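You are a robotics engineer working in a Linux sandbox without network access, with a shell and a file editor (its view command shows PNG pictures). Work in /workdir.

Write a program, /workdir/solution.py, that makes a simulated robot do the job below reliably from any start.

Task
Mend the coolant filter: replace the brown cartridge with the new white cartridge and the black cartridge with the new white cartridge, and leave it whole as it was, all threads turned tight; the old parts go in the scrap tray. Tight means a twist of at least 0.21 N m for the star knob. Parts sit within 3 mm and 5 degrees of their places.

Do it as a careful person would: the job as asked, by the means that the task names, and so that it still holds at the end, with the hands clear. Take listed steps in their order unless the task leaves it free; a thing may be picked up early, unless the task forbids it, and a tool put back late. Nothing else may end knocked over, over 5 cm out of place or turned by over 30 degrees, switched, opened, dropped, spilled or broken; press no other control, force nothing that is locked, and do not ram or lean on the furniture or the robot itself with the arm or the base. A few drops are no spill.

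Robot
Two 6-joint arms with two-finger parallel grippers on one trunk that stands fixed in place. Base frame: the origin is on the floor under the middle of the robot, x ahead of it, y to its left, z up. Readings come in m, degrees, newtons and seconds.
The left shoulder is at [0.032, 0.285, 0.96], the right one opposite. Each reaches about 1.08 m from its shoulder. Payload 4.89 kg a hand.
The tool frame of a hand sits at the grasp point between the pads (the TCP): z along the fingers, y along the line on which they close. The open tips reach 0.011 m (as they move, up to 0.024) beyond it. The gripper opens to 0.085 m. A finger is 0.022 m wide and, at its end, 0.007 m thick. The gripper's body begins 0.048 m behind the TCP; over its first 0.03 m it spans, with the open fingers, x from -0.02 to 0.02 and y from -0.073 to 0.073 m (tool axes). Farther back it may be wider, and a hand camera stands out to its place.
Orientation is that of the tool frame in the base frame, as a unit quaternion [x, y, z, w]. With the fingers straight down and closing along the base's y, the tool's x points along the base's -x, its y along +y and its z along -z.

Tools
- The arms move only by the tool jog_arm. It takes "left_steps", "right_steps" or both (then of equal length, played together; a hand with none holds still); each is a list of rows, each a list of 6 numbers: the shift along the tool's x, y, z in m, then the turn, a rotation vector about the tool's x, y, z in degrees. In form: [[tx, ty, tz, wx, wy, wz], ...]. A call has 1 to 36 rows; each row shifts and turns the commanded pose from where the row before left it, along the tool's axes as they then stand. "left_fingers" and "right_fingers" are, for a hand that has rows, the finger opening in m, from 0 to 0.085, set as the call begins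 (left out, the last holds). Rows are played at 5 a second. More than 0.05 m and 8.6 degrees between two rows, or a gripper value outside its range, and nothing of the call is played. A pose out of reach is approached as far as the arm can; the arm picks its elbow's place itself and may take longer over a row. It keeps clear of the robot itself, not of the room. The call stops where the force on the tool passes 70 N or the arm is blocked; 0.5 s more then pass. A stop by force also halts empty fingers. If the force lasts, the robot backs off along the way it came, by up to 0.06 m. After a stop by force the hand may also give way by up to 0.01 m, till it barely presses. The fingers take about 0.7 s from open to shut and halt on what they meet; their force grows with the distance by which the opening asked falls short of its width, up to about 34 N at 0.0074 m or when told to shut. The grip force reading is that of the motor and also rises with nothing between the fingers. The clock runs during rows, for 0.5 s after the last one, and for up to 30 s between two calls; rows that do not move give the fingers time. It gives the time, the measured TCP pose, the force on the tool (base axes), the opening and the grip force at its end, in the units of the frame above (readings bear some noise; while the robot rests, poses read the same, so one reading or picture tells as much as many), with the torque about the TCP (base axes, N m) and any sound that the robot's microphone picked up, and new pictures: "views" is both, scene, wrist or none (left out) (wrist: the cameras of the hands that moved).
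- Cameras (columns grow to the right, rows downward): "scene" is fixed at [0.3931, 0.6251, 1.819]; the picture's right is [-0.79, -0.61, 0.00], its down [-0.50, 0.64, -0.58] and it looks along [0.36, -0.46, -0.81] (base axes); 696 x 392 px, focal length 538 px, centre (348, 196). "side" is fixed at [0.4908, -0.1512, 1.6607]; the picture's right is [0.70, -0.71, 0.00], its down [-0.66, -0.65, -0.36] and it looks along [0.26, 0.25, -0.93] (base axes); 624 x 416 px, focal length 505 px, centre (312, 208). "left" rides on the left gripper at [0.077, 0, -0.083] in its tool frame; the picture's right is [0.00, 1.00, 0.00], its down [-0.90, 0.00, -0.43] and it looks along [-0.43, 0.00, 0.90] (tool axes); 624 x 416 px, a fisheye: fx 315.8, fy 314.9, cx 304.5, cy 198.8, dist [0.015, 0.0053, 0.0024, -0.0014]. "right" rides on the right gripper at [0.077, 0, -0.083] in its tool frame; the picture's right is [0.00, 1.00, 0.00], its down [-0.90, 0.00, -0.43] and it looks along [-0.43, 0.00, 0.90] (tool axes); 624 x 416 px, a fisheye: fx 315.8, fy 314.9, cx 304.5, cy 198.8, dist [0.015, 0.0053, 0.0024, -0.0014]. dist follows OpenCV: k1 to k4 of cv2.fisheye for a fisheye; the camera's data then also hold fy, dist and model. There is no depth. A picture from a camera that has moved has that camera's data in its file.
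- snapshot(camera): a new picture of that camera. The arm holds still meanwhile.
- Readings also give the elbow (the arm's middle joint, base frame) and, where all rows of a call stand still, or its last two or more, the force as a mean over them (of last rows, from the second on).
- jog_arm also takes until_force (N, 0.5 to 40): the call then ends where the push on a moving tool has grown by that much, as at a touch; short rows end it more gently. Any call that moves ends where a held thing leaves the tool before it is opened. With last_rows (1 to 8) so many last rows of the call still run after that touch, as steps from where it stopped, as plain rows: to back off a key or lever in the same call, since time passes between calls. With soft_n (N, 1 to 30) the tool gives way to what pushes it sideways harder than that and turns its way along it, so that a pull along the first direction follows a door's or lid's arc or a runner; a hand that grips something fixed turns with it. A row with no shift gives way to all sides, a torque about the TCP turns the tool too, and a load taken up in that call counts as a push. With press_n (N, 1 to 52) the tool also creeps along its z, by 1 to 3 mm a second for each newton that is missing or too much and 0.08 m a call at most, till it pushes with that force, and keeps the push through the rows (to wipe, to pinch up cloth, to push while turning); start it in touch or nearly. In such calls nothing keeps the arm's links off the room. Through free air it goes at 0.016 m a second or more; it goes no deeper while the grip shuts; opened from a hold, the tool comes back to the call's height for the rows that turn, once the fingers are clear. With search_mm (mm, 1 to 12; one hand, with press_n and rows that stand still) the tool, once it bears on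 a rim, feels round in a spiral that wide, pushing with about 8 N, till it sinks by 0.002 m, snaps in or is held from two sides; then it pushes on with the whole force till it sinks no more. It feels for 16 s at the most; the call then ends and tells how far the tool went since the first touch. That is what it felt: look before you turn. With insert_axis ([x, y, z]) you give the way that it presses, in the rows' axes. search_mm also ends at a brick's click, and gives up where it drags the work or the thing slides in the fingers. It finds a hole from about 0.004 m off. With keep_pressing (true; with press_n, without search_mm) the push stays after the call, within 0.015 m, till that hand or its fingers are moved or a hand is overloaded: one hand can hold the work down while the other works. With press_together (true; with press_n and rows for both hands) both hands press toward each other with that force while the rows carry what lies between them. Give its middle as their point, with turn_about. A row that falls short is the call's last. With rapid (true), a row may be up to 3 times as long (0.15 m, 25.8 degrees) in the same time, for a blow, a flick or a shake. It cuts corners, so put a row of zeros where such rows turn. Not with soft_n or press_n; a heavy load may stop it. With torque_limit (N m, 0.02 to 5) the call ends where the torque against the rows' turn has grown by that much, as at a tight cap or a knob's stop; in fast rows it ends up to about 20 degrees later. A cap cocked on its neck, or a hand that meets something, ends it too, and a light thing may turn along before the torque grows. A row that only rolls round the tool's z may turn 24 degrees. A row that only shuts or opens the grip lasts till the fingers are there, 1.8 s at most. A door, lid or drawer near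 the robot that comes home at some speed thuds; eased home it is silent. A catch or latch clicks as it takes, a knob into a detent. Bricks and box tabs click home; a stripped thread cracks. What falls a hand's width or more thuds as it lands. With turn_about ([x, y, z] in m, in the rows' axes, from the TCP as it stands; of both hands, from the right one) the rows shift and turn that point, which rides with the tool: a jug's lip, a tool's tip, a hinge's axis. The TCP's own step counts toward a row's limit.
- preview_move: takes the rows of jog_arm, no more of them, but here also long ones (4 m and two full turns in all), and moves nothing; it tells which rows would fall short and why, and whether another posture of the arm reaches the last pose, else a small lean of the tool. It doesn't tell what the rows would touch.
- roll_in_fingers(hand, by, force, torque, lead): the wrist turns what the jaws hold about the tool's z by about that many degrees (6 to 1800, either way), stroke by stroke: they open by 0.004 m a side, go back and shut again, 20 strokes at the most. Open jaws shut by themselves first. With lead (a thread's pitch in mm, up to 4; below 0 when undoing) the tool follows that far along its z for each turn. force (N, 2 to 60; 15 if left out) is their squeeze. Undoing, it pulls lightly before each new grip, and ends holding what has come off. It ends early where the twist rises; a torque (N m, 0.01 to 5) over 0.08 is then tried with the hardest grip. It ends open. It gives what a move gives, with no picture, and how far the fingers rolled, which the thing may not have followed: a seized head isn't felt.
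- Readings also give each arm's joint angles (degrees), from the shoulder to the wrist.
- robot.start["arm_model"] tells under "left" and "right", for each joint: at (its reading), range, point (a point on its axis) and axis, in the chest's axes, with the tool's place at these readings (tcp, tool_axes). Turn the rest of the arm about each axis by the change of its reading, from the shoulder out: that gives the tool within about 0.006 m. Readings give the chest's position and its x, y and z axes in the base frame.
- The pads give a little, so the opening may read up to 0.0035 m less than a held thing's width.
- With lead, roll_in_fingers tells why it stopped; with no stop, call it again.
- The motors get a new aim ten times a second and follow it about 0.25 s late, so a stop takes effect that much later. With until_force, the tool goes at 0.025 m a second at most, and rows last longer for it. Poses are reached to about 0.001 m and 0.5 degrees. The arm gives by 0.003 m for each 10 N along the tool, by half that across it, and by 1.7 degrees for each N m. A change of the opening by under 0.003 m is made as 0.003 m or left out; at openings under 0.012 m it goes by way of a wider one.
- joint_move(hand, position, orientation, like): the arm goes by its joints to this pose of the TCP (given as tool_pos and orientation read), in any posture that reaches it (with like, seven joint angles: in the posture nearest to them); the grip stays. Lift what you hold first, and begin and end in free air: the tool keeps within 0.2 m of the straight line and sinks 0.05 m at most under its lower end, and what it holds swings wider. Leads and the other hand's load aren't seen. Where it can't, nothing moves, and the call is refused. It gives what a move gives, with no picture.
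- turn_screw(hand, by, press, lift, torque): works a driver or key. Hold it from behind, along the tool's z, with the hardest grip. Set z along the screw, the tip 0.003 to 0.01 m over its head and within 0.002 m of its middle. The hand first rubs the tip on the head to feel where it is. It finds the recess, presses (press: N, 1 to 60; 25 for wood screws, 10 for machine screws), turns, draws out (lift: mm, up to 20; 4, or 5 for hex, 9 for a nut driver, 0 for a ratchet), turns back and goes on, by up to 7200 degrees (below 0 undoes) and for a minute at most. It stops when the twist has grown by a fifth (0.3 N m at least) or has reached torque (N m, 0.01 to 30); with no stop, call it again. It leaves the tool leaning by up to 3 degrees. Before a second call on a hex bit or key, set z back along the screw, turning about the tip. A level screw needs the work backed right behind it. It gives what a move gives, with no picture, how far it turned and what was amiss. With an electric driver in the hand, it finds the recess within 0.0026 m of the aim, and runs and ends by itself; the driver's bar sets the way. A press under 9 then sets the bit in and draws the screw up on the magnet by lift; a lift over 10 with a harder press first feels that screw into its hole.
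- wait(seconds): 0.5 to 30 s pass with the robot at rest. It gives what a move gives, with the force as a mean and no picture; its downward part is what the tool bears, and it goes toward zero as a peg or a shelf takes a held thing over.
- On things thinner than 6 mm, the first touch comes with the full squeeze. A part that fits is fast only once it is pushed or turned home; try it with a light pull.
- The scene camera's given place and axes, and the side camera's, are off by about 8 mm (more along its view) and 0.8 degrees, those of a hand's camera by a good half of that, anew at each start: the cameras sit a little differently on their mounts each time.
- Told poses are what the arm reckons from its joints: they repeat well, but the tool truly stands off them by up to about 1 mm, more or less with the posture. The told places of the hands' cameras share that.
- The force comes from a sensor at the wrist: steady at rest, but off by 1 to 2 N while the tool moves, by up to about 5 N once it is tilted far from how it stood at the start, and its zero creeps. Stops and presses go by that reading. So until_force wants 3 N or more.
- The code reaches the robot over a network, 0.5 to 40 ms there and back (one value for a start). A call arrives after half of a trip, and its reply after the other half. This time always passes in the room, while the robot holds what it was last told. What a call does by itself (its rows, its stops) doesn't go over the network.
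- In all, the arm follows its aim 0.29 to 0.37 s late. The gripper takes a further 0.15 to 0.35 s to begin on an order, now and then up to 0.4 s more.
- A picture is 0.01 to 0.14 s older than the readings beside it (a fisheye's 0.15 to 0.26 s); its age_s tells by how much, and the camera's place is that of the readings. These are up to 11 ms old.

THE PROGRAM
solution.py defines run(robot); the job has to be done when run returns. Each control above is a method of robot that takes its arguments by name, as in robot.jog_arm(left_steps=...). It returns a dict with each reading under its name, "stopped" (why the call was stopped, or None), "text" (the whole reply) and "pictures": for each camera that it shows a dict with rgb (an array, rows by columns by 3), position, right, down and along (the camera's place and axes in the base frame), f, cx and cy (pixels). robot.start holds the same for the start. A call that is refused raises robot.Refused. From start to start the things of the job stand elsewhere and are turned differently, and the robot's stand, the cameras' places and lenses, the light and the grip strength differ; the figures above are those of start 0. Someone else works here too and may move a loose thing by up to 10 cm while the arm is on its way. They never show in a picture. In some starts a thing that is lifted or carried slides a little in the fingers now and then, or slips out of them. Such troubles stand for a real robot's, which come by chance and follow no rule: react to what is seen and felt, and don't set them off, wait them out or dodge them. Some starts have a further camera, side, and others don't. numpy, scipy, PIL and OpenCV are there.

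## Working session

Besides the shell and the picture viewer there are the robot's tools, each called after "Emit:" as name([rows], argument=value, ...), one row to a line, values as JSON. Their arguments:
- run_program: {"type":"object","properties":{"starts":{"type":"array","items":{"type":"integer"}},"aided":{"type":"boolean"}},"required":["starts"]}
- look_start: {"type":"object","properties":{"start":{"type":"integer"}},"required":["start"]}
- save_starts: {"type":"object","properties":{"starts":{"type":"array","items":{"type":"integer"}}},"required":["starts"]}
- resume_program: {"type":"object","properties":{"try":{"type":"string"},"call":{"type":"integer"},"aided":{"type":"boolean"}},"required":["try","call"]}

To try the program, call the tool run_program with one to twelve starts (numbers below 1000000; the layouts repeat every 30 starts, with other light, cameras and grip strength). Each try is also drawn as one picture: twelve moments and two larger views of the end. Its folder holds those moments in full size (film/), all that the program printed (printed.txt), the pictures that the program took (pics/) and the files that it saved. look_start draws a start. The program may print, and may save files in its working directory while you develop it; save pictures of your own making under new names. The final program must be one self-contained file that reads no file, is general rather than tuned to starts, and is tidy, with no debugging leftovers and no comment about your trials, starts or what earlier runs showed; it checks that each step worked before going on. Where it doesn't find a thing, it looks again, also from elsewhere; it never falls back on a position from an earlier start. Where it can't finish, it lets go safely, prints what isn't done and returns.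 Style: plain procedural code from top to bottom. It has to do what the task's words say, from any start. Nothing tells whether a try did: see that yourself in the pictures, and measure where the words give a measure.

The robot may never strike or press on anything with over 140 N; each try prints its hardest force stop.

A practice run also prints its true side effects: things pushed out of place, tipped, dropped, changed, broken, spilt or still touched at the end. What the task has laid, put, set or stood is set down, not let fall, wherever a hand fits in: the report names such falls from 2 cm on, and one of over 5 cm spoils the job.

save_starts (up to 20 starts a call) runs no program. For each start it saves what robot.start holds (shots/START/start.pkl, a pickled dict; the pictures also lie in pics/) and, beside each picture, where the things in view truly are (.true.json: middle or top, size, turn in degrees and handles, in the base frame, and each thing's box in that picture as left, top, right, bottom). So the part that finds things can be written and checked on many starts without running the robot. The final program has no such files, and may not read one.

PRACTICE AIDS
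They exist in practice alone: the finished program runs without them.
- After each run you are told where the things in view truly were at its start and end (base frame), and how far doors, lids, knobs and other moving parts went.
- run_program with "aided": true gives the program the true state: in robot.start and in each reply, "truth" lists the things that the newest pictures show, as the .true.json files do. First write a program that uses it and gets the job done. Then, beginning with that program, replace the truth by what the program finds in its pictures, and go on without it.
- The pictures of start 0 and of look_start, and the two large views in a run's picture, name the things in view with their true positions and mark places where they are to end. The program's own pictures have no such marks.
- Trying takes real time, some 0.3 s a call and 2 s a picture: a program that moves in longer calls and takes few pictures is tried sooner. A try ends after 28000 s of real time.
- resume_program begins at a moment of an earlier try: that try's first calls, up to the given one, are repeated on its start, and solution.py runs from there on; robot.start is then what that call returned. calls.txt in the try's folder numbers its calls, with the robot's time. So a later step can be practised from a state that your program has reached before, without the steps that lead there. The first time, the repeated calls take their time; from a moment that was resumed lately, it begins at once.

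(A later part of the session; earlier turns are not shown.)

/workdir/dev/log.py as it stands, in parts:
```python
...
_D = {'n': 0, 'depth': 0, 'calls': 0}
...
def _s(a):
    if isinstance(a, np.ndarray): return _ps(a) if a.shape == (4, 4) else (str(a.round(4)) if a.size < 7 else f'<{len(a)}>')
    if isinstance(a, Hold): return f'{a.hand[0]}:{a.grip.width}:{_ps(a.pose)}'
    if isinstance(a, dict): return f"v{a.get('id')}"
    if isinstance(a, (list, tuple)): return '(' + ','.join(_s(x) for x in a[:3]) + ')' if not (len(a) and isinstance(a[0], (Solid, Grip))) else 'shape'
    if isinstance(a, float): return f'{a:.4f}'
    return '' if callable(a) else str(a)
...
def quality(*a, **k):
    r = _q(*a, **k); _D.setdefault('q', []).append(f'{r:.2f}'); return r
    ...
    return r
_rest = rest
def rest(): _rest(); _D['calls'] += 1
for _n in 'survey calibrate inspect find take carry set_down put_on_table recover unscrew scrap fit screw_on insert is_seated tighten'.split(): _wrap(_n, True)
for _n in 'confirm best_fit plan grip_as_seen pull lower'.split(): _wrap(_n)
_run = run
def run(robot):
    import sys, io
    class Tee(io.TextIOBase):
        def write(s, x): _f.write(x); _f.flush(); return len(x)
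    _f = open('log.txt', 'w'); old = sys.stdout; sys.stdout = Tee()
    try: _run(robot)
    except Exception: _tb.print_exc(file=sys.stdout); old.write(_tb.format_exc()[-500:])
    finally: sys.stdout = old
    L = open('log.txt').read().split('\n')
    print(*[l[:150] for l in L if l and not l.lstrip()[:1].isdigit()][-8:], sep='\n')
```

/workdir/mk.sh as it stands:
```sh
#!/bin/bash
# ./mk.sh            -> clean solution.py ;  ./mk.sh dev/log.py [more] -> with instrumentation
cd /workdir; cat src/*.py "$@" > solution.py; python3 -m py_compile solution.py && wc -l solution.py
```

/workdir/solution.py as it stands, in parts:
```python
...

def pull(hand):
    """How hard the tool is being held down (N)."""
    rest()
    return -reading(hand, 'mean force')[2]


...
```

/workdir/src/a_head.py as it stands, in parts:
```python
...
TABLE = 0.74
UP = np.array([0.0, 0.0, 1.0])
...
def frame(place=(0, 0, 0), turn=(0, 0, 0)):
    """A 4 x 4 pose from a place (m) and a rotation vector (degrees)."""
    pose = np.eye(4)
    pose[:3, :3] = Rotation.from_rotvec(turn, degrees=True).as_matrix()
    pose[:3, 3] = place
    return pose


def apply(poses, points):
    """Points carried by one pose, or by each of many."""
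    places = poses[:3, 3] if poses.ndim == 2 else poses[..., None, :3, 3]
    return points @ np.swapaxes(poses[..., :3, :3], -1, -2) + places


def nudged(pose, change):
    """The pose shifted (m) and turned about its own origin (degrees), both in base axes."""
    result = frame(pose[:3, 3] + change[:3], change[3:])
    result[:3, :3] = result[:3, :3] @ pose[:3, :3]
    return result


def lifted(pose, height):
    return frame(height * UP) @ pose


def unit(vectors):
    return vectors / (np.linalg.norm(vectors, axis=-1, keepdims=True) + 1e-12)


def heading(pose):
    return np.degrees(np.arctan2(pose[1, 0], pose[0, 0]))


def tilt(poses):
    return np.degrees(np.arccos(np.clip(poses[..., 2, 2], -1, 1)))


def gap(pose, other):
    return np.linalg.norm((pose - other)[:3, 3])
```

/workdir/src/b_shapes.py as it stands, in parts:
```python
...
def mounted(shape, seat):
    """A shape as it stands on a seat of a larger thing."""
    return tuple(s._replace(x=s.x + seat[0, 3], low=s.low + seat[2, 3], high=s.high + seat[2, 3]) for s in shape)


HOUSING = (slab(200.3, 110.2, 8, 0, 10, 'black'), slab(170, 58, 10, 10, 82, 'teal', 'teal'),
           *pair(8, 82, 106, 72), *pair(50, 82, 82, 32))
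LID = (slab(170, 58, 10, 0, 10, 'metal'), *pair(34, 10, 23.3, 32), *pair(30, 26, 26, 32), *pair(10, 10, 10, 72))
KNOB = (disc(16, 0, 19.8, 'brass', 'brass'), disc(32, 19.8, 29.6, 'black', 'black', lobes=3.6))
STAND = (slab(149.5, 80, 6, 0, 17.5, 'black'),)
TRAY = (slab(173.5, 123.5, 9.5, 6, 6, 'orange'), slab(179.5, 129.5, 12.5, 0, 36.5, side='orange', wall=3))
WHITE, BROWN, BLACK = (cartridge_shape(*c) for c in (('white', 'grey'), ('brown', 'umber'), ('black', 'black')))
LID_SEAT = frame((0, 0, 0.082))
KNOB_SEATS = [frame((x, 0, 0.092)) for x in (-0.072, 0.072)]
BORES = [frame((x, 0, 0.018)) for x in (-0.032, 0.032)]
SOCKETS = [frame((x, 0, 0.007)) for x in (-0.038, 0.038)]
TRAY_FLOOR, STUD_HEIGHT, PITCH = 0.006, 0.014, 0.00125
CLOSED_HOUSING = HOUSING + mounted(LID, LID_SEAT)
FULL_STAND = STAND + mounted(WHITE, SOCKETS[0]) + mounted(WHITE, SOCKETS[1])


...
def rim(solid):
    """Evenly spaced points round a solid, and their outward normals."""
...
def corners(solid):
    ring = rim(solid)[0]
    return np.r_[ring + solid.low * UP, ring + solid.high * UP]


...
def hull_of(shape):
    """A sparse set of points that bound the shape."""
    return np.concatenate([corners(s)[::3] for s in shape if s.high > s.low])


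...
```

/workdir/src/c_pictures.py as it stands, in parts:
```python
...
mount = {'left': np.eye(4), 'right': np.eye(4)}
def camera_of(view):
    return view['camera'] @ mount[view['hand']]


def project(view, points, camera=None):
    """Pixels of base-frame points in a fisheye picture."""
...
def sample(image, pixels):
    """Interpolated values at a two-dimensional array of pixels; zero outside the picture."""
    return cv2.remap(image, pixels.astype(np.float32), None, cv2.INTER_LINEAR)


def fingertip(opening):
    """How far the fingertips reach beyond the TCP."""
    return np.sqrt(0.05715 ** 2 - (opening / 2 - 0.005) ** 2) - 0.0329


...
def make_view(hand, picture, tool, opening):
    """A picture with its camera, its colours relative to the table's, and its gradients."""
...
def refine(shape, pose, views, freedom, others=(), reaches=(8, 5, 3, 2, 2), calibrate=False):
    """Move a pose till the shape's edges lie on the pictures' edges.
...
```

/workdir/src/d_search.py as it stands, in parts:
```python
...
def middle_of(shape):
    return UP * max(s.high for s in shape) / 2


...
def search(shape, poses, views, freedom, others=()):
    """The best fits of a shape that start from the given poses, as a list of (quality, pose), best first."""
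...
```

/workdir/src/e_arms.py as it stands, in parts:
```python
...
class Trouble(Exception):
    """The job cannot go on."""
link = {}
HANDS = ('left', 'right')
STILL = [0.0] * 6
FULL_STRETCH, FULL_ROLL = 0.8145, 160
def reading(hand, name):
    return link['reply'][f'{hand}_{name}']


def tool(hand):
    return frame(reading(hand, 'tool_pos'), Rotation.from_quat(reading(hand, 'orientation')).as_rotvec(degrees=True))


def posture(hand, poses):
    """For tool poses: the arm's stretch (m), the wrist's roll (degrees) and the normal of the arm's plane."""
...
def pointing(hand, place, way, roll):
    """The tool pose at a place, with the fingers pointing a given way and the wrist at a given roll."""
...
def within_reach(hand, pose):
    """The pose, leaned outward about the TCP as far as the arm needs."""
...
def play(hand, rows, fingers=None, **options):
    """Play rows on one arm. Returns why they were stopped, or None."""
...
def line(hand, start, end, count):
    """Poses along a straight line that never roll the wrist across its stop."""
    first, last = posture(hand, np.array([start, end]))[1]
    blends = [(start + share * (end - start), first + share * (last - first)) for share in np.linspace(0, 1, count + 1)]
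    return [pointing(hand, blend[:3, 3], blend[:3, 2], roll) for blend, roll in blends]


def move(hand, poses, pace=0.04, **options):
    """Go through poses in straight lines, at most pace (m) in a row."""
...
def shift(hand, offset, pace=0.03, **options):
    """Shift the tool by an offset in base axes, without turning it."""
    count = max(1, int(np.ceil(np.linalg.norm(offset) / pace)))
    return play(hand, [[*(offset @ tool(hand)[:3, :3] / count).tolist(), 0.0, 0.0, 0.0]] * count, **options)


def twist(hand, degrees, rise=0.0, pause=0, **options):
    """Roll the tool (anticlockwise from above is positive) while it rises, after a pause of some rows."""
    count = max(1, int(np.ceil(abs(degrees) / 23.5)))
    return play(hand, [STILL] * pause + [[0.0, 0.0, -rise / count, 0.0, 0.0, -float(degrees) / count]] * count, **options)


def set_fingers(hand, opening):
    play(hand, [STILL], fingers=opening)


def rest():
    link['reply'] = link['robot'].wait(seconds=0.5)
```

View /workdir/v/a.png

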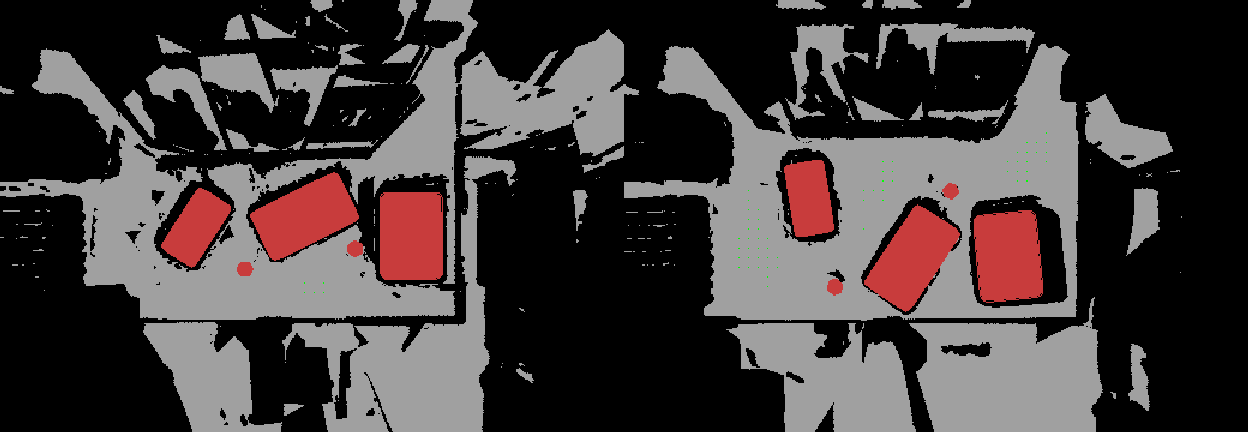

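```bash
cd /workdir && cp -r src dev/src_v1 && python3 - <<'EOF'
import re
def sub(path, old, new):
    s = open(path).read(); assert s.count(old) == 1, (path, old, s.count(old)); open(path, 'w').write(s.replace(old, new))
sub('src/a_head.py', '''def gap(pose, other):
    return np.linalg.norm((pose - other)[:3, 3])
''', '''def gap(pose, other):
    return np.linalg.norm((pose - other)[:3, 3])


def about_the_same(pose, other):
    return gap(pose, other) < 0.008 and np.abs(pose - other)[:3, :3].max() < 0.15


def turned(angles):
    """Poses at the origin, turned about the upright axis."""
    return np.array([frame(turn=angle * UP) for angle in angles])
''')
sub('src/b_shapes.py', '''TRAY_FLOOR, STUD_HEIGHT, PITCH = 0.006, 0.014, 0.00125
CLOSED_HOUSING = HOUSING + mounted(LID, LID_SEAT)
FULL_STAND = STAND + mounted(WHITE, SOCKETS[0]) + mounted(WHITE, SOCKETS[1])
''', '''BORE_DEPTH, STUD_HEIGHT, THREAD_LENGTH, PITCH = 0.064, 0.024, 0.007, 0.00125
''')
sub('src/e_arms.py', '''def twist(hand, degrees, rise=0.0, pause=0, **options):
    """Roll the tool (anticlockwise from above is positive) while it rises, after a pause of some rows."""
    count = max(1, int(np.ceil(abs(degrees) / 23.5)))
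    return play(hand, [STILL] * pause + [[0.0, 0.0, -rise / count, 0.0, 0.0, -float(degrees) / count]] * count, **options)
''', '''def twist(hand, degrees, rise=0.0, pace=23.5, fingers=None, **options):
    """Roll the tool (anticlockwise from above is positive) while it rises; the fingers get time to move first."""
    count = max(1, int(np.ceil(abs(degrees) / pace)))
    rows = [[0.0, 0.0, -float(rise) / count, 0.0, 0.0, -float(degrees) / count]] * count
    return play(hand, rows if fingers is None else [STILL] * 4 + rows, fingers, **options)


def wrist_roll(hand):
    return posture(hand, tool(hand))[1]
''')
sub('src/e_arms.py', '''def rest():
    link['reply'] = link['robot'].wait(seconds=0.5)
''', '''def pull(hand):
    """How hard the resting tool is being held down (N)."""
    link['reply'] = link['robot'].wait(seconds=0.5)
    return -reading(hand, 'mean force')[2]
''')
EOF
cat > src/f_table.py <<'EOF'
# ---------------------------------------------------------------- what stands where on the table

FIXTURES = ('housing', 'tray', 'stand')
KNOBS, WHITES = ('first knob', 'second knob'), ('first white cartridge', 'second white cartridge')
SHAPES = {'housing': HOUSING, 'tray': TRAY, 'stand': STAND, 'lid': LID, 'brown cartridge': BROWN, 'black cartridge': BLACK,
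          **dict.fromkeys(KNOBS, KNOB), **dict.fromkeys(WHITES, WHITE)}
RIDERS = {'housing': {'lid': LID_SEAT}, 'stand': dict(zip(WHITES, SOCKETS))}
ALL_TURNS = turned(range(0, 360, 15))
CELL, MAP_ORIGIN, MAP_SIZE = 0.0025, np.array([0.35, -0.65]), (360, 520)
MAP_POINTS = np.dstack([*(np.indices(MAP_SIZE) * CELL + MAP_ORIGIN[:, None, None]), np.full(MAP_SIZE, TABLE)])
where = {}
kept_clear = []
bare = np.zeros(MAP_SIZE, bool)


def others(*names):
    return [(SHAPES[name], pose) for name, pose in where.items() if name not in names]


def middle(name):
    return apply(where[name], middle_of(SHAPES[name]))


def cells(points):
    index = np.clip(np.rint((points[..., :2] - MAP_ORIGIN) / CELL), 0, np.array(MAP_SIZE) - 1).astype(np.int32)
    return index[..., 0], index[..., 1]


def height_map(things, margin=0.0):
    """The height of the things' tops over each cell of the table, widened by a margin."""
    heights = np.full(MAP_SIZE, TABLE, np.float32)
    for shape, pose in things:
        for solid in shape:
            points, layer = apply(pose, corners(solid)), np.zeros_like(heights)
            hull = cv2.convexHull(np.c_[cells(points)[::-1]])
            if solid.wall:
                cv2.polylines(layer, [hull], True, float(points[:, 2].max()))
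            else:
                cv2.fillConvexPoly(layer, hull, float(points[:, 2].max()))
            heights = np.maximum(heights, layer)
    return cv2.dilate(heights, cv2.getStructuringElement(cv2.MORPH_ELLIPSE, (2 * round(margin / CELL) + 1,) * 2))


def sunk(heights, poses, points):
    """For each pose, how far the points that it carries reach under the height map."""
    points = apply(poses, points)
    return (heights[cells(points)] - points[..., 2]).max(-1)


def stances(name, tilts, step):
    """Orientations of a thing at the given tilts, toward all sides; of those that look alike, the nearest to its last."""
    period = {KNOB: 60, WHITE: 1, BROWN: 1, BLACK: 1}.get(SHAPES[name], 180)
    first = heading(where.get(name, np.eye(4))) - 90
    found = []
    for angle in tilts:
        level = angle in (0, 180)
        for side in range(0, period if level else 360, step):
            for spin in range(0, 1 if level else period, 30):
                found.append(frame(turn=(first + side) * UP) @ frame(turn=(0, angle, 0)) @ frame(turn=spin * UP))
    return np.array(found)


def laid_out(name, turns, centre, radius, spacing, things):
    """Each orientation at each grid point round a centre, let down onto the table or the things."""
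    steps = np.arange(-(radius // spacing), radius // spacing + 1) * spacing
    grid = np.stack(np.meshgrid(steps, steps), -1).reshape(-1, 2)
    grid = grid[np.linalg.norm(grid, axis=1) <= radius] + centre[:2]
    poses = np.tile(np.float32(turns), (len(grid), 1, 1, 1))
    poses[..., :3, 3] = np.c_[grid, np.zeros(len(grid))][:, None] - (turns[:, :3, :3] @ middle_of(SHAPES[name]))
    poses = poses.reshape(-1, 4, 4)
    heights, points = height_map(things), hull_of(SHAPES[name]).astype(np.float32)
    for first in range(0, len(poses), 20000):
        poses[first:first + 20000, 2, 3] += sunk(heights, poses[first:first + 20000], points)
    return poses


def note_bare_table(view):
    """Mark the cells that a picture shows as bare or as covered; those that it does not show stay as they were."""
    shown = view['clear'].copy()
    for shape, pose in others():
        for solid in shape:
            cv2.fillConvexPoly(shown, cv2.convexHull(project(view, apply(pose, corners(solid))).astype(np.int32)), 0)
    colour = cv2.GaussianBlur(view['colour'], (0, 0), 1.5)
    light = colour.mean(2)
    steep = np.hypot(*np.gradient(light)) / (light + 0.1)
    plain = (steep < 0.014) & (light > 0.55) & (np.ptp(colour, axis=2) < 0.15 * light)
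    pixels = project(view, MAP_POINTS)
    rays = unit(camera_of(view)[:3, 3] - MAP_POINTS)
    known = (sample(cv2.erode(shown, np.ones((15, 15))), pixels) > 0.9) & (rays[..., 2] > 0.5)
    bare[known] = sample(cv2.erode(plain.astype(np.float32), np.ones((3, 3))), pixels)[known] > 0.9


def free_places(name, turns):
    """Poses for a part on the bare table, and their costs: near is good, as is room to things and to the table's rim."""
    round_things = height_map(others(), 0.03) > TABLE + 0.001
    _, patches = cv2.connectedComponents(cv2.morphologyEx(np.uint8(bare), cv2.MORPH_OPEN, np.ones((5, 5))), connectivity=4)
    contact = np.bincount(patches[round_things], minlength=patches.max() + 1)
    table = (patches > 0) & (contact[patches] > 100)
    table = cv2.morphologyEx(np.uint8(table | (height_map(others(), 0.012) > TABLE + 0.001)), cv2.MORPH_CLOSE, np.ones((7, 7)))
    empty = np.uint8(height_map(others(name) + kept_clear) < TABLE + 0.001)
    poses = laid_out(name, turns, middle(name), 0.45, 0.02, [])
    footprint = cells(apply(poses, hull_of(SHAPES[name])))
    rim_room, room = (cv2.distanceTransform(area, cv2.DIST_L2, 5)[footprint].min(1) * CELL for area in (table, empty))
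    cost = np.linalg.norm((poses - where[name])[:, :2, 3], axis=1) - 3 * np.minimum(rim_room, 0.05) - 5 * np.minimum(room, 0.04)
    usable = (rim_room > 0.012) & (room > 0.018)
    return poses[usable].astype(float), 30 * cost[usable]


def rides_on(name, base):
    """Whether a part is in or over the housing, the tray or the stand."""
    offset = apply(np.linalg.inv(where[base]), middle(name))
    return (np.abs(offset[:2]) < [SHAPES[base][0].half_x, SHAPES[base][0].half_y]).all()


def relocate(name, pose):
    """Take note of a thing's pose. A fixture stands flat on the table, and takes along what rides on it."""
    if name in FIXTURES:
        pose = frame((*pose[:2, 3], TABLE), heading(pose) * UP)
        for part in [part for part in where if part not in FIXTURES and name in where and rides_on(part, name)]:
            where[part] = pose @ np.linalg.inv(where[name]) @ where[part]
    where[name] = pose


def sits_at(name, seat, base='housing', slack=0.002):
    """Whether a part is believed to be on a seat of a fixture, or by at most some slack above it."""
    offset = np.linalg.inv(where[base] @ seat) @ where[name]
    askew = abs((heading(offset) + 90) % 180 - 90) if name == 'lid' else 0
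    return np.hypot(*offset[:2, 3]) < 0.003 and -0.005 < offset[2, 3] < slack and max(tilt(offset), askew) < 4


def stands_on_table(name):
    return tilt(where[name]) < 5 and where[name][2, 3] < TABLE + 0.004


EOF
cat > src/g_look.py <<'EOF'
# ---------------------------------------------------------------- going about and looking

SURVEY = [(0.78, 0.18), (0.78, -0.18), (0.62, 0.1), (0.62, -0.15), (0.86, 0.28), (0.86, -0.28), (0.72, 0.42), (0.88, 0.05)]
RESTING = (0.003, 0.003, 0.001, 0, 0, 6)
ANYHOW = (0.003, 0.003, 0.004, 8, 8, 8)
SURE, LIKELY = 0.42, 0.3
out_at_work = set()


@lru_cache(None)
def hand_points(opening, closed):
    """Points on the lower faces of the hand, in the tool frame, as it shuts from one opening to another."""
    inner, tip = opening / 2, fingertip(closed)
    levels = [(0.011, inner, inner + 0.007, tip), (0.011, inner, inner + 0.014, tip - 0.02),
              (0.018, inner, inner + 0.028, tip - 0.04), (0.02, 0.0, 0.073, -0.048), (0.04, 0.0, 0.06, -0.078),
              (0.05, 0.0, 0.05, -0.16)]
    points = [(x, side * y, z) for half, near, far, z in levels for side in (-1, 1)
              for x in np.linspace(-half, half, 4) for y in np.linspace(near, far, 2 + int((far - near) / 0.02))]
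    return np.array(points + [(x, y, -0.07) for x in (0.055, 0.08, 0.105) for y in (-0.025, 0, 0.025)])


def travel(hand, goal, load=None, **options):
    """Go to a pose, rising only as far as the hand and its load need to pass over the things on the way."""
    for other in out_at_work - {hand}:
        withdraw(other)
    out_at_work.add(hand)
    start, opening = tool(hand), max(round(reading(hand, 'gripper_width'), 3), options.get('fingers', 0))
    points = hand_points(min(opening, 0.085), 0.0)
    if load:
        points = np.r_[points, apply(np.linalg.inv(start) @ where[load], hull_of(SHAPES[load]))]
    path = np.array(line(hand, start, goal, 40))
    level = np.max(path[:, 2, 3] + sunk(height_map(others(load), 0.008), path, points)) + 0.014
    corners_of_way = [lifted(pose, level - pose[2, 3]) for pose in (start, goal) if pose[2, 3] < level - 0.002]
    move(hand, [within_reach(hand, pose) for pose in (*corners_of_way, goal)], 0.025 if load else 0.042, **options)
    if load:
        where[load] = tool(hand) @ np.linalg.inv(start) @ where[load]


def withdraw(hand):
    """Lift a hand and take it out of the other's way."""
    now = tool(hand)
    aside = pointing(hand, (0.55, 0.36 if hand == 'left' else -0.36, 1.03), -UP, 0)
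    move(hand, [within_reach(hand, lifted(now, max(0.0, 0.94 - now[2, 3]))), aside], 0.042)
    out_at_work.discard(hand)


def nearer_hand(place):
    return 'left' if place[1] > 0 else 'right'


def look(hand):
    """A view from where the hand stands."""
    play(hand, [STILL], views='wrist')
    view = make_view(hand, link['reply']['pictures'][hand], tool(hand), reading(hand, 'gripper_width'))
    note_bare_table(view)
    return view


def look_at(hand, place, height, roll=0.0, load=None):
    """A view with the TCP over a place, at a height above the floor."""
    options = {} if load else {'fingers': 0.085}
    travel(hand, within_reach(hand, pointing(hand, (*place[:2], height), -UP, roll)), load, **options)
    return look(hand)


def as_it_stands(name):
    """The shape to fit for a thing, with the large parts that still sit on it, and the things that may hide it."""
    riders = {part: seat for part, seat in RIDERS.get(name, {}).items() if part not in where or sits_at(part, seat, name)}
    return sum((mounted(SHAPES[part], seat) for part, seat in riders.items()), SHAPES[name]), others(name, *riders)


def best_fit(name, poses, views, freedom):
    """The best fit of a thing from the given poses that is not its twin, with its quality."""
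    shape, blockers = as_it_stands(name)
    twins = [pose for other, pose in blockers if other == SHAPES[name]]
    centre = frame(middle_of(shape))
    for rating, pose in search(shape, poses, views, freedom, blockers):
        if all(gap(pose @ centre, twin @ centre) > 0.02 for twin in twins):
            return rating, pose
    return 0.0, poses[0]


def confirm(name, views):
    """Correct a resting thing's pose from pictures, also if it has been pushed aside. False if it is not seen."""
    (shape, blockers), before = as_it_stands(name), where[name]
    pose = refine(shape, before, views, RESTING, blockers)
    rating = quality(shape, pose, views, blockers)
    if rating < SURE and tilt(before) < 3:
        poses = laid_out(name, stances(name, [0], 10), before[:3, 3], 0.13, 0.004, [])
        poses[:, 2, 3] = before[2, 3]
        found = best_fit(name, poses, views, RESTING)
        if found[0] > (rating if gap(found[1], before) < 0.008 else max(SURE, rating + 0.1)):
            rating, pose = found
    if rating > LIKELY:
        relocate(name, pose)
    return rating > LIKELY


def survey(names, load=None, hand=None):
    """Find fixtures, looking from one place after another."""
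    missing = list(names)
    for place in SURVEY:
        view = look_at(hand or nearer_hand(place), place, 1.03, load=load)
        for name in list(missing):
            poses = laid_out(name, stances(name, [0], 10), np.array(place), 0.36, 0.008, [])
            rating, pose = best_fit(name, poses, [view], (0.005, 0.005, 0.004, 0, 0, 5))
            if rating > SURE:
                relocate(name, pose)
                missing.remove(name)
        if not missing:
            return
    raise Trouble(f'the {" and the ".join(missing)} cannot be found')


def calibrate(hand):
    """Fit a camera's mount to the housing as seen with the wrist at three rolls."""
    for _ in range(3):
        mount[hand] = np.eye(4)
        views = [look_at(hand, where['housing'][:3, 3] + offset, height, roll)
                 for offset, height, roll in ((-0.05, 1.0, -110), (0.0, 0.93, 0), (0.0, 0.93, 110))]
        shape, blockers = as_it_stands('housing')
        pose = refine(shape, where['housing'], views, (0.02, 0.02, 0, 0, 0, 10), blockers, (20, 16, 12, 8, 5, 3, 2, 2), True)
        if min(quality(shape, pose, [view], blockers) for view in views) > LIKELY:
            relocate('housing', pose)
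            return views
        mount[hand] = np.eye(4)
        survey(['housing'])
    raise Trouble(f'the {hand} camera does not show the housing clearly')


def inspect(name, guess):
    """Look closely from two sides at a part that may lie anyhow. True if it is there."""
    where[name] = guess
    place = middle(name)
    top = height_map(others(), 0.08)[cells(place)]
    views = [look_at(nearer_hand(place), place, top + 0.05, roll) for roll in (-55, 55)]
    poses = np.array([nudged(guess, change) for change in np.random.default_rng(0).normal(size=(3000, 6)) * ANYHOW])
    rating, pose = best_fit(name, poses, views, ANYHOW)
    if rating > SURE:
        where[name] = pose
    else:
        del where[name]
    return rating > SURE


def find(name):
    """Search for a part that is not where it was believed to be: near there first, then all over the table."""
    at_rest, leaning = stances(name, (0, 72, 90, 180), 20), stances(name, (10, 25, 40, 55, 110, 135, 160), 20)
    last = middle(name)
    del where[name]
    for place in [last, *sorted(SURVEY, key=lambda place: np.linalg.norm(place - last[:2]))]:
        views = [look_at(nearer_hand(place), place, 0.98, roll) for roll in (-90, 0, 90)]
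        for base in FIXTURES:
            if np.linalg.norm(middle(base)[:2] - place[:2]) < 0.2:
                confirm(base, views)
        seats = [where['housing'] @ seat for seat in (LID_SEAT, *BORES, *KNOB_SEATS)] + [where['stand'] @ s for s in SOCKETS]
        for turns, spacing in (at_rest, 0.005), (leaning, 0.007):
            poses = np.r_[laid_out(name, turns, np.array(place), 0.17, spacing, others()), seats]
            rating, pose = best_fit(name, poses, views, ANYHOW)
            if rating > LIKELY and inspect(name, pose):
                return
    raise Trouble(f'the {name} cannot be found')


def see_again(name, hand):
    """Look at a part from where the hand is, and search for it if it is gone. True if it has stayed in its place."""
    before, view = where[name], look(hand)
    for base in FIXTURES:
        if rides_on(name, base):
            confirm(base, [view])
    if not confirm(name, [view]):
        find(name)
        return False
    return about_the_same(where[name], before)


def is_seated(name, seat, hand):
    """Look whether a part has come to sit on its seat of the housing, and where it is if not."""
    for roll in (None, 0):
        view = look(hand) if roll is None else look_at(hand, middle(name), 0.93, roll)
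        confirm('housing', [view])
        pose = refine(SHAPES[name], where[name], [view], (0.001, 0.001, 0.003, 1, 1, 4), others(name))
        if quality(SHAPES[name], pose, [view], others(name)) > LIKELY:
            where[name] = pose
            if sits_at(name, seat):
                return True
    find(name)
    return sits_at(name, seat)


EOF
cat > src/h_handle.py <<'EOF'
# ---------------------------------------------------------------- choosing a grip

# A way to hold a part: the height on its axis, its width there, how far the tips go past that point, the opening
# to come with, the turns of the hand about the part's axis and its leans away from that axis (degrees).
Grip = namedtuple('Grip', 'height width depth opening turns leans')
# A grip as taken, with the tool's pose in the part's frame.
Hold = namedtuple('Hold', 'hand grip pose')
# Where a part may go: poses on a fixture (or in the base frame) with their costs, the grips and the lean of the hand
# that will do there, and the offset from which to take aim.
Target = namedtuple('Target', 'base poses costs grips most_lean vantage')

SLIGHT = (0, 2, -2, 5, -5, 10, -10, 15, -15)
STEM = Grip(0.073, 0.016, 0.007, 0.04, range(0, 360, 15), (*SLIGHT, 20, -20, 25, -25, 30, -30))
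BODY = Grip(0.042, 0.042, 0.014, 0.062, range(0, 360, 15), range(50, 311, 10))
SQUARE = Grip(0.025, 0.0277, 0.008, 0.046, range(0, 360, 60), (0,))
FLATS = SQUARE._replace(leans=(*SLIGHT, *range(20, 341, 10)))
LOBES = Grip(0.025, 0.031, 0.009, 0.05, range(30, 360, 60), range(30, 331, 10))
NECK = Grip(0.007, 0.016, 0.007, 0.04, range(0, 360, 30), range(120, 241, 10))
PLATE = Grip(0.005, 0.058, 0.0035, 0.078, (0, 180), (*SLIGHT, 25, -25, 35, -35))
GRIPS = {KNOB: (FLATS, LOBES, NECK), LID: (PLATE,), WHITE: (STEM, BODY), BROWN: (STEM, BODY), BLACK: (STEM, BODY)}
DRAW_OUT = {KNOB: 0.0, LID: 0.012, WHITE: 0.07, BROWN: 0.07, BLACK: 0.07}


def grasps(name, grip):
    """The tool poses of a grip in the part's frame; a leaning hand grips less deep, so that its tips stay clear."""
    found = []
    for turn in grip.turns:
        for lean in grip.leans:
            pose = frame(grip.height * UP, turn * UP) @ frame(turn=(0, 180 + lean, 0))
            depth = grip.depth - 0.011 * np.sin(np.radians(tilt(where[name] @ pose)))
            found.append(pose @ frame((depth - fingertip(grip.width)) * UP))
    return np.array(found)


def strain(name, hand, grip, poses, heights, most_lean):
    """How awkward tool poses are for an arm; infinite where they are out of reach or the hand has no room."""
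    stretch, roll, normal = posture(hand, lifted(poses, DRAW_OUT[SHAPES[name]]))
    lean = 180 - tilt(poses)
    sideways = np.abs(np.sum(normal * poses[:, :3, 2], 1))
    fine = (stretch < FULL_STRETCH + 0.015) & (np.abs(roll) < FULL_ROLL) & (lean < most_lean) & (sideways < 0.75)
    crowding = np.full(len(poses), np.inf)
    crowding[fine] = np.maximum(sunk(heights, poses[fine], hand_points(grip.opening, grip.width)), 0)
    reach = 3 * stretch + 30 * np.maximum(stretch - 0.79, 0) + 200 * np.maximum(stretch - FULL_STRETCH, 0)
    return np.where(crowding < 0.003, lean / 6 + (roll / 100) ** 2 + reach + 500 * crowding, np.inf)


def plan(name, target, hold=None):
    """The easiest hold and goal for a part, or None. With a hold given, only the goal is chosen."""
    goals = where[target.base] @ target.poses if target.base else target.poses
    heights, best, choice = height_map(others(name), 0.003), np.inf, None
    for hand, grip in [hold[:2]] if hold else [(hand, grip) for hand in HANDS for grip in target.grips]:
        poses = hold.pose[None] if hold else grasps(name, grip)
        taking = np.zeros(1) if hold else strain(name, hand, grip, where[name] @ poses, heights, 52)
        for k in np.argsort(taking):
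            if taking[k] + np.min(target.costs, initial=np.inf) >= best:
                break
            ends, start = goals @ poses[k], where[name] @ poses[k]
            turning = np.abs(posture(hand, ends)[1] - posture(hand, start)[1]) / 100
            total = taking[k] + target.costs + turning + strain(name, hand, grip, ends, heights, target.most_lean)
            if total.min() < best:
                best, choice = total.min(), (Hold(hand, grip, poses[k]), goals[np.argmin(total)])
    return choice


def tipped_turns(name, angle):
    """The part, tipped from how it lies till it has the given tilt, and turned to all sides."""
    spin = np.degrees(np.arctan2(where[name][2, 1], -where[name][2, 0]))
    return ALL_TURNS @ frame(turn=(0, angle, 0)) @ frame(turn=spin * UP)


def table_target(name, turns):
    poses, costs = free_places(name, turns)
    cheapest = np.argsort(costs)[:1500]
    return Target(None, poses[cheapest], costs[cheapest], GRIPS[SHAPES[name]], 65, (0, 0, 0.02))


# ---------------------------------------------------------------- picking and placing

def holding(hold):
    return abs(reading(hold.hand, 'gripper_width') - hold.grip.width) < 0.005


def track(name, hold):
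    where[name] = tool(hold.hand) @ np.linalg.inv(hold.pose)


def lower(hand, depth):
    """Go down by a depth, the last stretch slowly, but stop at a touch. Returns how far it fell short."""
    end = tool(hand)[2, 3] - depth
    down = -UP @ tool(hand)[:3, :3]
    fast = int(max(depth - 0.01, 0) / 0.005)
    steps = [0.005] * fast + [(depth - 0.005 * fast) / 7] * 7
    play(hand, [[*(step * down).tolist(), 0.0, 0.0, 0.0] for step in steps], until_force=4)
    return tool(hand)[2, 3] - end


def line_up(hand, goal, point=(0, 0, 0)):
    """Bring the tool to a pose, and one of its points to within a fraction of a millimetre of where that has it."""
    reachable, point = within_reach(hand, goal), np.array(point)
    stopped = move(hand, [nudged(reachable, np.r_[apply(goal, point) - apply(reachable, point), 0, 0, 0])], 0.02)
    for _ in range(4):
        miss = (apply(goal, point) - apply(tool(hand), point)) * [1, 1, 0]
        if stopped or np.linalg.norm(miss) < 0.0004:
            break
        stopped = shift(hand, miss)


def let_go(hold):
    set_fingers(hold.hand, hold.grip.opening)
    move(hold.hand, [within_reach(hold.hand, lifted(tool(hold.hand), 0.035))], 0.02)


def lift_clear(name, hold, height):
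    """Draw a held part straight up, gently. False if it is held back or lost."""
    stopped = move(hold.hand, [within_reach(hold.hand, lifted(tool(hold.hand), height))], 0.005, until_force=8)
    track(name, hold)
    return not stopped and holding(hold)


def take(name, hold):
    """Close a hand on a part. True if it holds it."""
    hand = hold.hand
    travel(hand, lifted(where[name] @ hold.pose, 0.045), fingers=hold.grip.opening)
    if not see_again(name, hand):
        return False
    goal = where[name] @ hold.pose
    line_up(hand, lifted(goal, 0.025))
    if not move(hand, [within_reach(hand, goal)], 0.005, until_force=6):
        set_fingers(hand, 0.0)
        if holding(hold):
            return True
    let_go(hold)
    find(name)
    return False


def pick_up(name, hold):
    """Take a part and lift it off what it rests on. True if it comes along."""
    if not take(name, hold):
        return False
    height = 0.014 + DRAW_OUT[SHAPES[name]] * rides_on(name, 'housing')
    if lift_clear(name, hold, height):
        return True
    if holding(hold):
        lower(hold.hand, height)
    let_go(hold)
    find(name)
    return False


def grip_as_seen(name, hold, view):
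    """The hold, corrected for how the picture shows the part in the fingers."""
    shape, now = SHAPES[name], tool(hold.hand)
    believed, freedom = now @ np.linalg.inv(hold.pose), (0.001, 0.001, 0.002, 1.0, 1.0, 1.0)
    fits = [refine(shape, lifted(believed, -slide), [view], freedom) for slide in (0, 0.005, 0.01, 0.015)]
    ratings = [quality(shape, pose, [view]) - 4 * gap(pose, believed) for pose in fits]
    where[name] = fits[np.argmax(ratings)] if max(ratings) > 0.2 else believed
    return hold._replace(pose=np.linalg.inv(where[name]) @ now)


def carry(name, hold, target):
    """Carry a part to near its goal and aim afresh from there. Returns the hold and the goal, or None if it is let go."""
    hand, base = hold.hand, target.base
    for attempt in range(4):
        choice = plan(name, target, hold)
        if not choice:
            break
        goal = choice[1]
        aside = goal[:3, 1] * target.vantage[1] * np.sign(goal[:3, 1] @ ([0, 0.3 if hand == 'left' else -0.3, 0] - goal[:3, 3]))
        travel(hand, frame(aside + target.vantage[2] * UP) @ goal @ hold.pose, name)
        if not holding(hold):
            break
        view = look(hand)
        hold = grip_as_seen(name, hold, view)
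        if not base:
            return hold, goal
        before = where[base]
        lost = not confirm(base, [view]) and attempt == 0
        track(name, hold)
        if lost:
            survey([base], name, hand)
            track(name, hold)
        elif about_the_same(where[base], before):
            return hold, where[base] @ np.linalg.inv(before) @ goal
    if holding(hold):
        put_on_table(name, hold)
    else:
        print(f'The {name} has slipped out of the fingers.')
        let_go(hold)
        find(name)
    return None


def set_down(name, hold, goal):
    """Lower a part till it bears on something, let go, and look how it has come to rest."""
    line_up(hold.hand, lifted(goal @ hold.pose, 0.012))
    if lower(hold.hand, 0.026) < 0.002 and lift_clear(name, hold, 0.03):
        kept_clear.append((SHAPES[name], goal))
        put_on_table(name, hold)
        return
    let_go(hold)
    where[name] = goal
    see_again(name, hold.hand)


def put_on_table(name, hold=None):
    """Stand a part on a free place of the table or, if it is too far from upright for that, lay it there."""
    for turns in (ALL_TURNS, tipped_turns(name, 72 if name in KNOBS else 90)):
        target = table_target(name, turns)
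        choice = plan(name, target, hold)
        if choice:
            aim = (hold or pick_up(name, choice[0])) and carry(name, choice[0], target)
            if aim:
                set_down(name, *aim)
            return
    raise Trouble(f'there is no way to take the {name} to a free place')


def fetch(name, target):
    """Take a part and carry it to near a goal. Returns the hold and the goal, or None if it takes another go."""
    choice = plan(name, target)
    if not choice:
        put_on_table(name)
    elif pick_up(name, choice[0]):
        return carry(name, choice[0], target)
    return None


def insert(hold, goal, depth):
    """Lower a part by a depth into or onto its seat, feeling round for the way in if it catches. True if it is in."""
    hand, home = hold.hand, goal @ hold.pose
    line_up(hand, lifted(home, depth + 0.006), np.linalg.inv(hold.pose)[:3, 3])
    lower(hand, depth + 0.01)
    if tool(hand)[2, 3] > home[2, 3] + 0.003 and holding(hold):
        play(hand, [STILL] * 3, press_n=6, search_mm=3, insert_axis=(-UP @ tool(hand)[:3, :3]).tolist())
        lower(hand, max(tool(hand)[2, 3] - home[2, 3], 0) + 0.004)
    return holding(hold) and tool(hand)[2, 3] < home[2, 3] + depth / 2


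def bring_home(name, target, depth):
    """Fetch a part and lower it onto its seat, aiming anew where it will not go in. Returns the hold, or None."""
    aim = fetch(name, target)
    for _ in range(3):
        if not aim:
            return None
        hold, goal = aim
        if insert(hold, goal, depth):
            where[name] = goal
            return hold
        lift_clear(name, hold, 0.012)
        aim = carry(name, hold, target)
    if aim:
        put_on_table(name, aim[0])
    return None


EOF
cat > src/i_job.py <<'EOF'
# ---------------------------------------------------------------- turning the knobs

TRIES = 10
STROKE_END, TIGHT = 150, 0.42


def on_stud(name):
    return any(sits_at(name, seat, slack=0.012) for seat in KNOB_SEATS)


def stroke(hand, end, pace, **options):
    """Shut on a knob and turn it till the wrist has the given roll, following the thread."""
    degrees = end - wrist_roll(hand)
    return twist(hand, degrees, PITCH * degrees / 360, pace, 0.0, **options)


def back_stroke(hand, end, rise):
    """Open, and roll by whole lobes of the knob toward the given roll."""
    twist(hand, np.trunc((end - wrist_roll(hand)) / 60) * 60, rise, fingers=SQUARE.opening)


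def run_up(name, hold):
    """Turn a gripped knob till a light pull finds it free, and lift it off. True if it is off and still held."""
    hand = hold.hand
    idle = pull(hand)
    for _ in range(16):
        stroke(hand, STROKE_END, 23.5)
        if not holding(hold):
            return False
        shift(hand, 0.0035 * UP)
        if pull(hand) < idle + 2.5:
            if lift_clear(name, hold, 0.01) or not holding(hold):
                return holding(hold)
        back_stroke(hand, -FULL_ROLL, 0.0 if tool(hand)[2, 3] < 0 else -0.0035)
        idle = pull(hand)
    return False
EOF
echo
```

```text
(no output)
```

```bash
cd /workdir && python3 - <<'EOF'
def sub(path, old, new):
    s = open(path).read(); assert s.count(old) == 1, (path, old, s.count(old)); open(path, 'w').write(s.replace(old, new))
p='src/h_handle.py'
sub(p, """# that will do there, and the offset from which to take aim.
Target = namedtuple('Target', 'base poses costs grips most_lean vantage')""", """# that will do there, and how far above and beside the goal the part is held while the hand takes aim.
Target = namedtuple('Target', 'base poses costs grips most_lean above beside', defaults=[0.0])""")
sub(p, "GRIPS[SHAPES[name]], 65, (0, 0, 0.02))", "GRIPS[SHAPES[name]], 65, 0.02)")
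sub(p, """        aside = goal[:3, 1] * target.vantage[1] * np.sign(goal[:3, 1] @ ([0, 0.3 if hand == 'left' else -0.3, 0] - goal[:3, 3]))
        travel(hand, frame(aside + target.vantage[2] * UP) @ goal @ hold.pose, name)
""", """        travel(hand, lifted(goal @ frame((0, np.copysign(target.beside, -goal[0, 1]), 0)) @ hold.pose, target.above), name)
""")
sub(p, """        choice = plan(name, target, hold)
        if choice:
            aim = (hold or pick_up(name, choice[0])) and carry(name, choice[0], target)
            if aim:
                set_down(name, *aim)
            return
    raise Trouble(f'there is no way to take the {name} to a free place')
""", """        choice = plan(name, target, hold)
        if choice:
            break
    else:
        raise Trouble(f'there is no way to take the {name} to a free place')
    if hold or pick_up(name, choice[0]):
        aim = carry(name, choice[0], target)
        if aim:
            set_down(name, *aim)
""")
EOF
cat > src/i_job.py <<'EOF'
# ---------------------------------------------------------------- turning the knobs

TRIES = 10
STROKE_END, TIGHT = 150, 0.42


def on_stud(name):
    return any(sits_at(name, seat, slack=0.012) for seat in KNOB_SEATS)


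def stroke(hand, end, pace, **options):
    """Shut on a knob and turn it till the wrist has the given roll, following the thread."""
    degrees = end - wrist_roll(hand)
    return twist(hand, degrees, PITCH * degrees / 360, pace, 0.0, **options)


def back_stroke(hand, end, rise=0.0):
    """Open, and roll by whole lobes of the knob toward the given roll."""
    twist(hand, np.trunc((end - wrist_roll(hand)) / 60) * 60, rise, fingers=SQUARE.opening)


def run_up(name, hold):
    """Turn a gripped knob till a light pull finds it free, and lift it off. True if it is off and still held."""
    hand = hold.hand
    for _ in range(16):
        idle = pull(hand)
        stroke(hand, STROKE_END, 23.5)
        shift(hand, 0.0035 * UP)
        fast = pull(hand) > idle + 2.5
        shift(hand, -0.0035 * UP)
        if not fast and holding(hold):
            if lift_clear(name, hold, 0.012):
                return True
            lower(hand, 0.008)
        if not holding(hold):
            break
        back_stroke(hand, -FULL_ROLL)
    return False


def tighten(hand):
    """Turn a knob on in small steps while the wrist feels it resist. True once it is tight."""
    for step in range(25):
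        twist(hand, -3)
        felt = reading(hand, 'ft_torque')[2]
        if felt >= TIGHT or wrist_roll(hand) < -FULL_ROLL or (step > 2 and felt < 0.08):
            break
    return felt >= TIGHT


def run_down(name, hold):
    """Screw a held knob from the start of its thread down onto the lid. True once it is tight."""
    hand = hold.hand
    level, lowest = tool(hand)[2, 3], (where[name] @ hold.pose)[2, 3] - THREAD_LENGTH + 0.001
    for _ in range(14):
        roll = wrist_roll(hand)
        if stroke(hand, -STROKE_END, 12, torque_limit=0.15) and holding(hold) and tighten(hand):
            return True
        if not holding(hold):
            break
        level += PITCH * (wrist_roll(hand) - roll) / 360
        back_stroke(hand, FULL_ROLL, max(level, lowest) - tool(hand)[2, 3])
    return False


# ---------------------------------------------------------------- the steps of the job

def take_stock():
    """Find the housing, the tray and the stand, and what is on them."""
    survey(FIXTURES)
    where['lid'] = where['housing'] @ LID_SEAT
    where.update({name: where['housing'] @ seat for name, seat in zip(KNOBS, KNOB_SEATS)})
    where.update({name: where['stand'] @ socket for name, socket in zip(WHITES, SOCKETS)})
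    for hand, name in ('right', 'tray'), ('left', 'stand'):
        confirm(name, calibrate(hand))


def take_off(name):
    """Stand the lid or a knob on the table; a knob on a stud is unscrewed first."""
    for _ in range(TRIES):
        if name in KNOBS and on_stud(name):
            hand, poses = nearer_hand(middle(name)), grasps(name, SQUARE)
            hold = Hold(hand, SQUARE, poses[np.argmin(np.abs(posture(hand, where[name] @ poses)[1] + 120))])
            if not take(name, hold):
                continue
            if run_up(name, hold):
                put_on_table(name, hold)
            else:
                let_go(hold)
                find(name)
        else:
            put_on_table(name)
        if stands_on_table(name):
            return
    raise Trouble(f'the {name} cannot be taken off')


def open_housing():
    """Take off the knobs, leaving the best place on the table for the lid, and then the lid."""
    choice = plan('lid', table_target('lid', ALL_TURNS))
    kept_clear[:] = [(LID, choice[1])] if choice else []
    for knob in KNOBS:
        take_off(knob)
    kept_clear.clear()
    take_off('lid')


def tell_old_cartridges():
    """The bores that hold the brown cartridge and the black one, told by their colours."""
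    for roll in (0, 60, -60):
        views = [look_at(nearer_hand(middle('housing')), middle('housing'), 0.93, roll)]
        if not confirm('housing', views):
            survey(['housing'])
            continue
        brown, black = ([quality(shape, where['housing'] @ bore, views, others()) for bore in BORES] for shape in (BROWN, BLACK))
        first = int(np.argmax(brown))
        if min(brown[first], black[1 - first]) > 0.15:
            where['brown cartridge'], where['black cartridge'] = (where['housing'] @ BORES[k] for k in (first, 1 - first))
            return BORES[first], BORES[1 - first]
    raise Trouble('the old cartridges are not seen in the housing')


def tray_target(name):
    """Places on the tray's floor with room to the walls and to the other old cartridge; the middle is kept for last."""
    turns = ALL_TURNS if tilt(where[name]) < 45 else tipped_turns(name, 90)
    goals = laid_out(name, turns, middle('tray'), 0.055, 0.015, [(TRAY, where['tray'])]).astype(float)
    goals = goals[sunk(height_map(others(name), 0.015), goals, hull_of(SHAPES[name])) < 0.002]
    places = apply(goals, middle_of(SHAPES[name])[None])[:, 0, :2]
    costs = 10 * np.linalg.norm(places - middle(name)[:2], axis=1) - 40 * np.linalg.norm(places - middle('tray')[:2], axis=1)
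    return Target('tray', np.linalg.inv(where['tray']) @ goals, costs, (STEM, BODY), 40, 0.04)


def in_tray(name):
    return rides_on(name, 'tray') and middle(name)[2] < TABLE + 0.052


def scrap(name):
    """Set an old cartridge down in the tray. One that has slipped in there is set down anew if a hand can get at it."""
    for _ in range(TRIES):
        target = tray_target(name)
        if in_tray(name) and not plan(name, target):
            return
        aim = fetch(name, target)
        if aim:
            set_down(name, *aim)
            if in_tray(name):
                return
    if not in_tray(name):
        raise Trouble(f'the {name} is not in the tray')


def fit(name, seat, target, depth):
    """Put a cartridge into its bore or the lid onto its studs."""
    for _ in range(TRIES):
        hold = bring_home(name, target, depth)
        if hold:
            let_go(hold)
            is_seated(name, seat, hold.hand)
        if sits_at(name, seat):
            return
    raise Trouble(f'the {name} is not in its place')


def replace(old, new, bore):
    scrap(old)
    fit(new, bore, Target('housing', bore @ ALL_TURNS, 0.0, (STEM,), 35, BORE_DEPTH + 0.015), BORE_DEPTH)


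def put_lid_back():
    target = Target('housing', LID_SEAT @ turned((0, 180)), np.array([0, 10]), (PLATE,), 20, STUD_HEIGHT + 0.015, 0.09)
    fit('lid', LID_SEAT, target, STUD_HEIGHT)


def screw_on(name, seat):
    """Set a knob on its stud, run it down and tighten it; one that does not come tight on its seat is started anew."""
    target = Target('housing', lifted(seat, THREAD_LENGTH) @ ALL_TURNS, 0.0, (SQUARE,), 3, 0.022)
    for _ in range(TRIES):
        if on_stud(name):
            take_off(name)
        hold = bring_home(name, target, 0.007)
        if hold:
            tight = run_down(name, hold)
            track(name, hold)
            where[name] = frame((where['housing'] @ seat)[:3, 3], heading(where[name]) * UP)
            let_go(hold)
            if is_seated(name, seat, hold.hand) and tight:
                return
    raise Trouble(f'the {name} is not tight on its stud')


def clear_hands():
    """Set down whatever is still held, and take both hands away."""
    for hand in sorted(HANDS, key=lambda hand: hand not in out_at_work):
        width = reading(hand, 'gripper_width')
        if width > 0.005 and reading(hand, 'gripper_force') > 5:
            lower(hand, tool(hand)[2, 3] - TABLE - 0.02)
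            set_fingers(hand, min(width + 0.02, 0.085))
        withdraw(hand)


def run(robot):
    link.update(robot=robot, reply=robot.start)
    to_do = ['open the housing', 'replace the brown cartridge', 'replace the black cartridge', 'put the lid back',
             'tighten the first knob', 'tighten the second knob']
    try:
        take_stock()
        open_housing()
        bores = tell_old_cartridges()
        to_do.pop(0)
        for old, new, bore in zip(('brown cartridge', 'black cartridge'), WHITES, bores):
            replace(old, new, bore)
            to_do.pop(0)
        put_lid_back()
        to_do.pop(0)
        for knob, seat in zip(KNOBS, KNOB_SEATS):
            screw_on(knob, seat)
            to_do.pop(0)
        print('The filter is mended.')
    except (Trouble, robot.Refused) as trouble:
        print(f'Stopped: {trouble}. Not done: {", ".join(to_do)}.')
    clear_hands()
EOF
python3 - <<'EOF'
s=open('/workdir/dev/log.py').read()
s=s.replace("""_rest = rest
def rest(): _rest(); _D['calls'] += 1
""","""_pull = pull
def pull(hand): _D['calls'] += 1; return _pull(hand)
""")
s=s.replace("'survey calibrate inspect find take carry set_down put_on_table recover unscrew scrap fit screw_on insert is_seated tighten'","'survey calibrate inspect find take carry set_down put_on_table take_off scrap fit screw_on insert is_seated tighten run_up run_down'")
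s=s.replace("'confirm best_fit plan grip_as_seen pull lower'","'confirm best_fit plan grip_as_seen pull lower lift_clear'")
s=s.replace("    if isinstance(a, dict)","    if isinstance(a, Target): return f'T:{a.base}:{len(a.poses)}'\n    if isinstance(a, dict)")
s=s.replace("""    print(*[l[:150] for l in L if l and not l.lstrip()[:1].isdigit()][-8:], sep='\\n')""","""    print(*[l[:110] for l in L if l and not l.lstrip()[:1].isdigit()][-6:], sep=' | ')""")
open('/workdir/dev/log.py','w').write(s)
EOF
./mk.sh dev/log.py
cat > dev/lint.py <<'EOF'
import ast,builtins,glob,re
src=''.join(open(f).read() for f in sorted(glob.glob('/workdir/src/*.py')))
import symtable
top=symtable.symtable(src,'s','exec'); G={s.get_name() for s in top.get_symbols() if s.is_assigned() or s.is_imported() or s.is_namespace()}
used=set()
def walk(t):
    for s in t.get_symbols():
        if s.is_referenced() and (s.is_global() or t is top):
            used.add(s.get_name())
            if s.get_name() not in G and not hasattr(builtins,s.get_name()): print('UNDEFINED',s.get_name(),'in',t.get_name())
        if t is not top and s.is_local() and s.get_name() in G: print('shadow',s.get_name(),'in',t.get_name())
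        if t is not top and s.is_local() and not s.is_referenced() and s.get_name() not in ('_','.0') and not any(s.get_name() in c.get_identifiers() for c in t.get_children()): print('unused local',s.get_name(),'in',t.get_name())
    for c in t.get_children(): walk(c)
walk(top); print('unused',G-used-{'run'}); print('long',[(i+1,len(l)) for i,l in enumerate(src.split('\n')) if len(l)>120].__len__())
EOF
python3 dev/lint.py
```

```text
1439 solution.py
shadow x in slab
shadow x in pair
shadow run in rim
shadow tool in finger_mask
unused local side in finger_mask
shadow x in finger_mask
shadow tool in make_view
shadow others in seen_edges
shadow line in match_edges
shadow middle in match_edges
shadow others in refine
shadow calibrate in refine
shadow others in quality
unused local seen in quality
shadow others in search
shadow fit in lambda
unused local first in line
unused local last in line
unused local names in others
shadow x in hand_points
unused local level in travel
unused local top in inspect
unused local down in lower
unused local view in grip_as_seen
unused local shape in grip_as_seen
unused local freedom in grip_as_seen
unused local shape in genexpr
unused set()
long 21
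```

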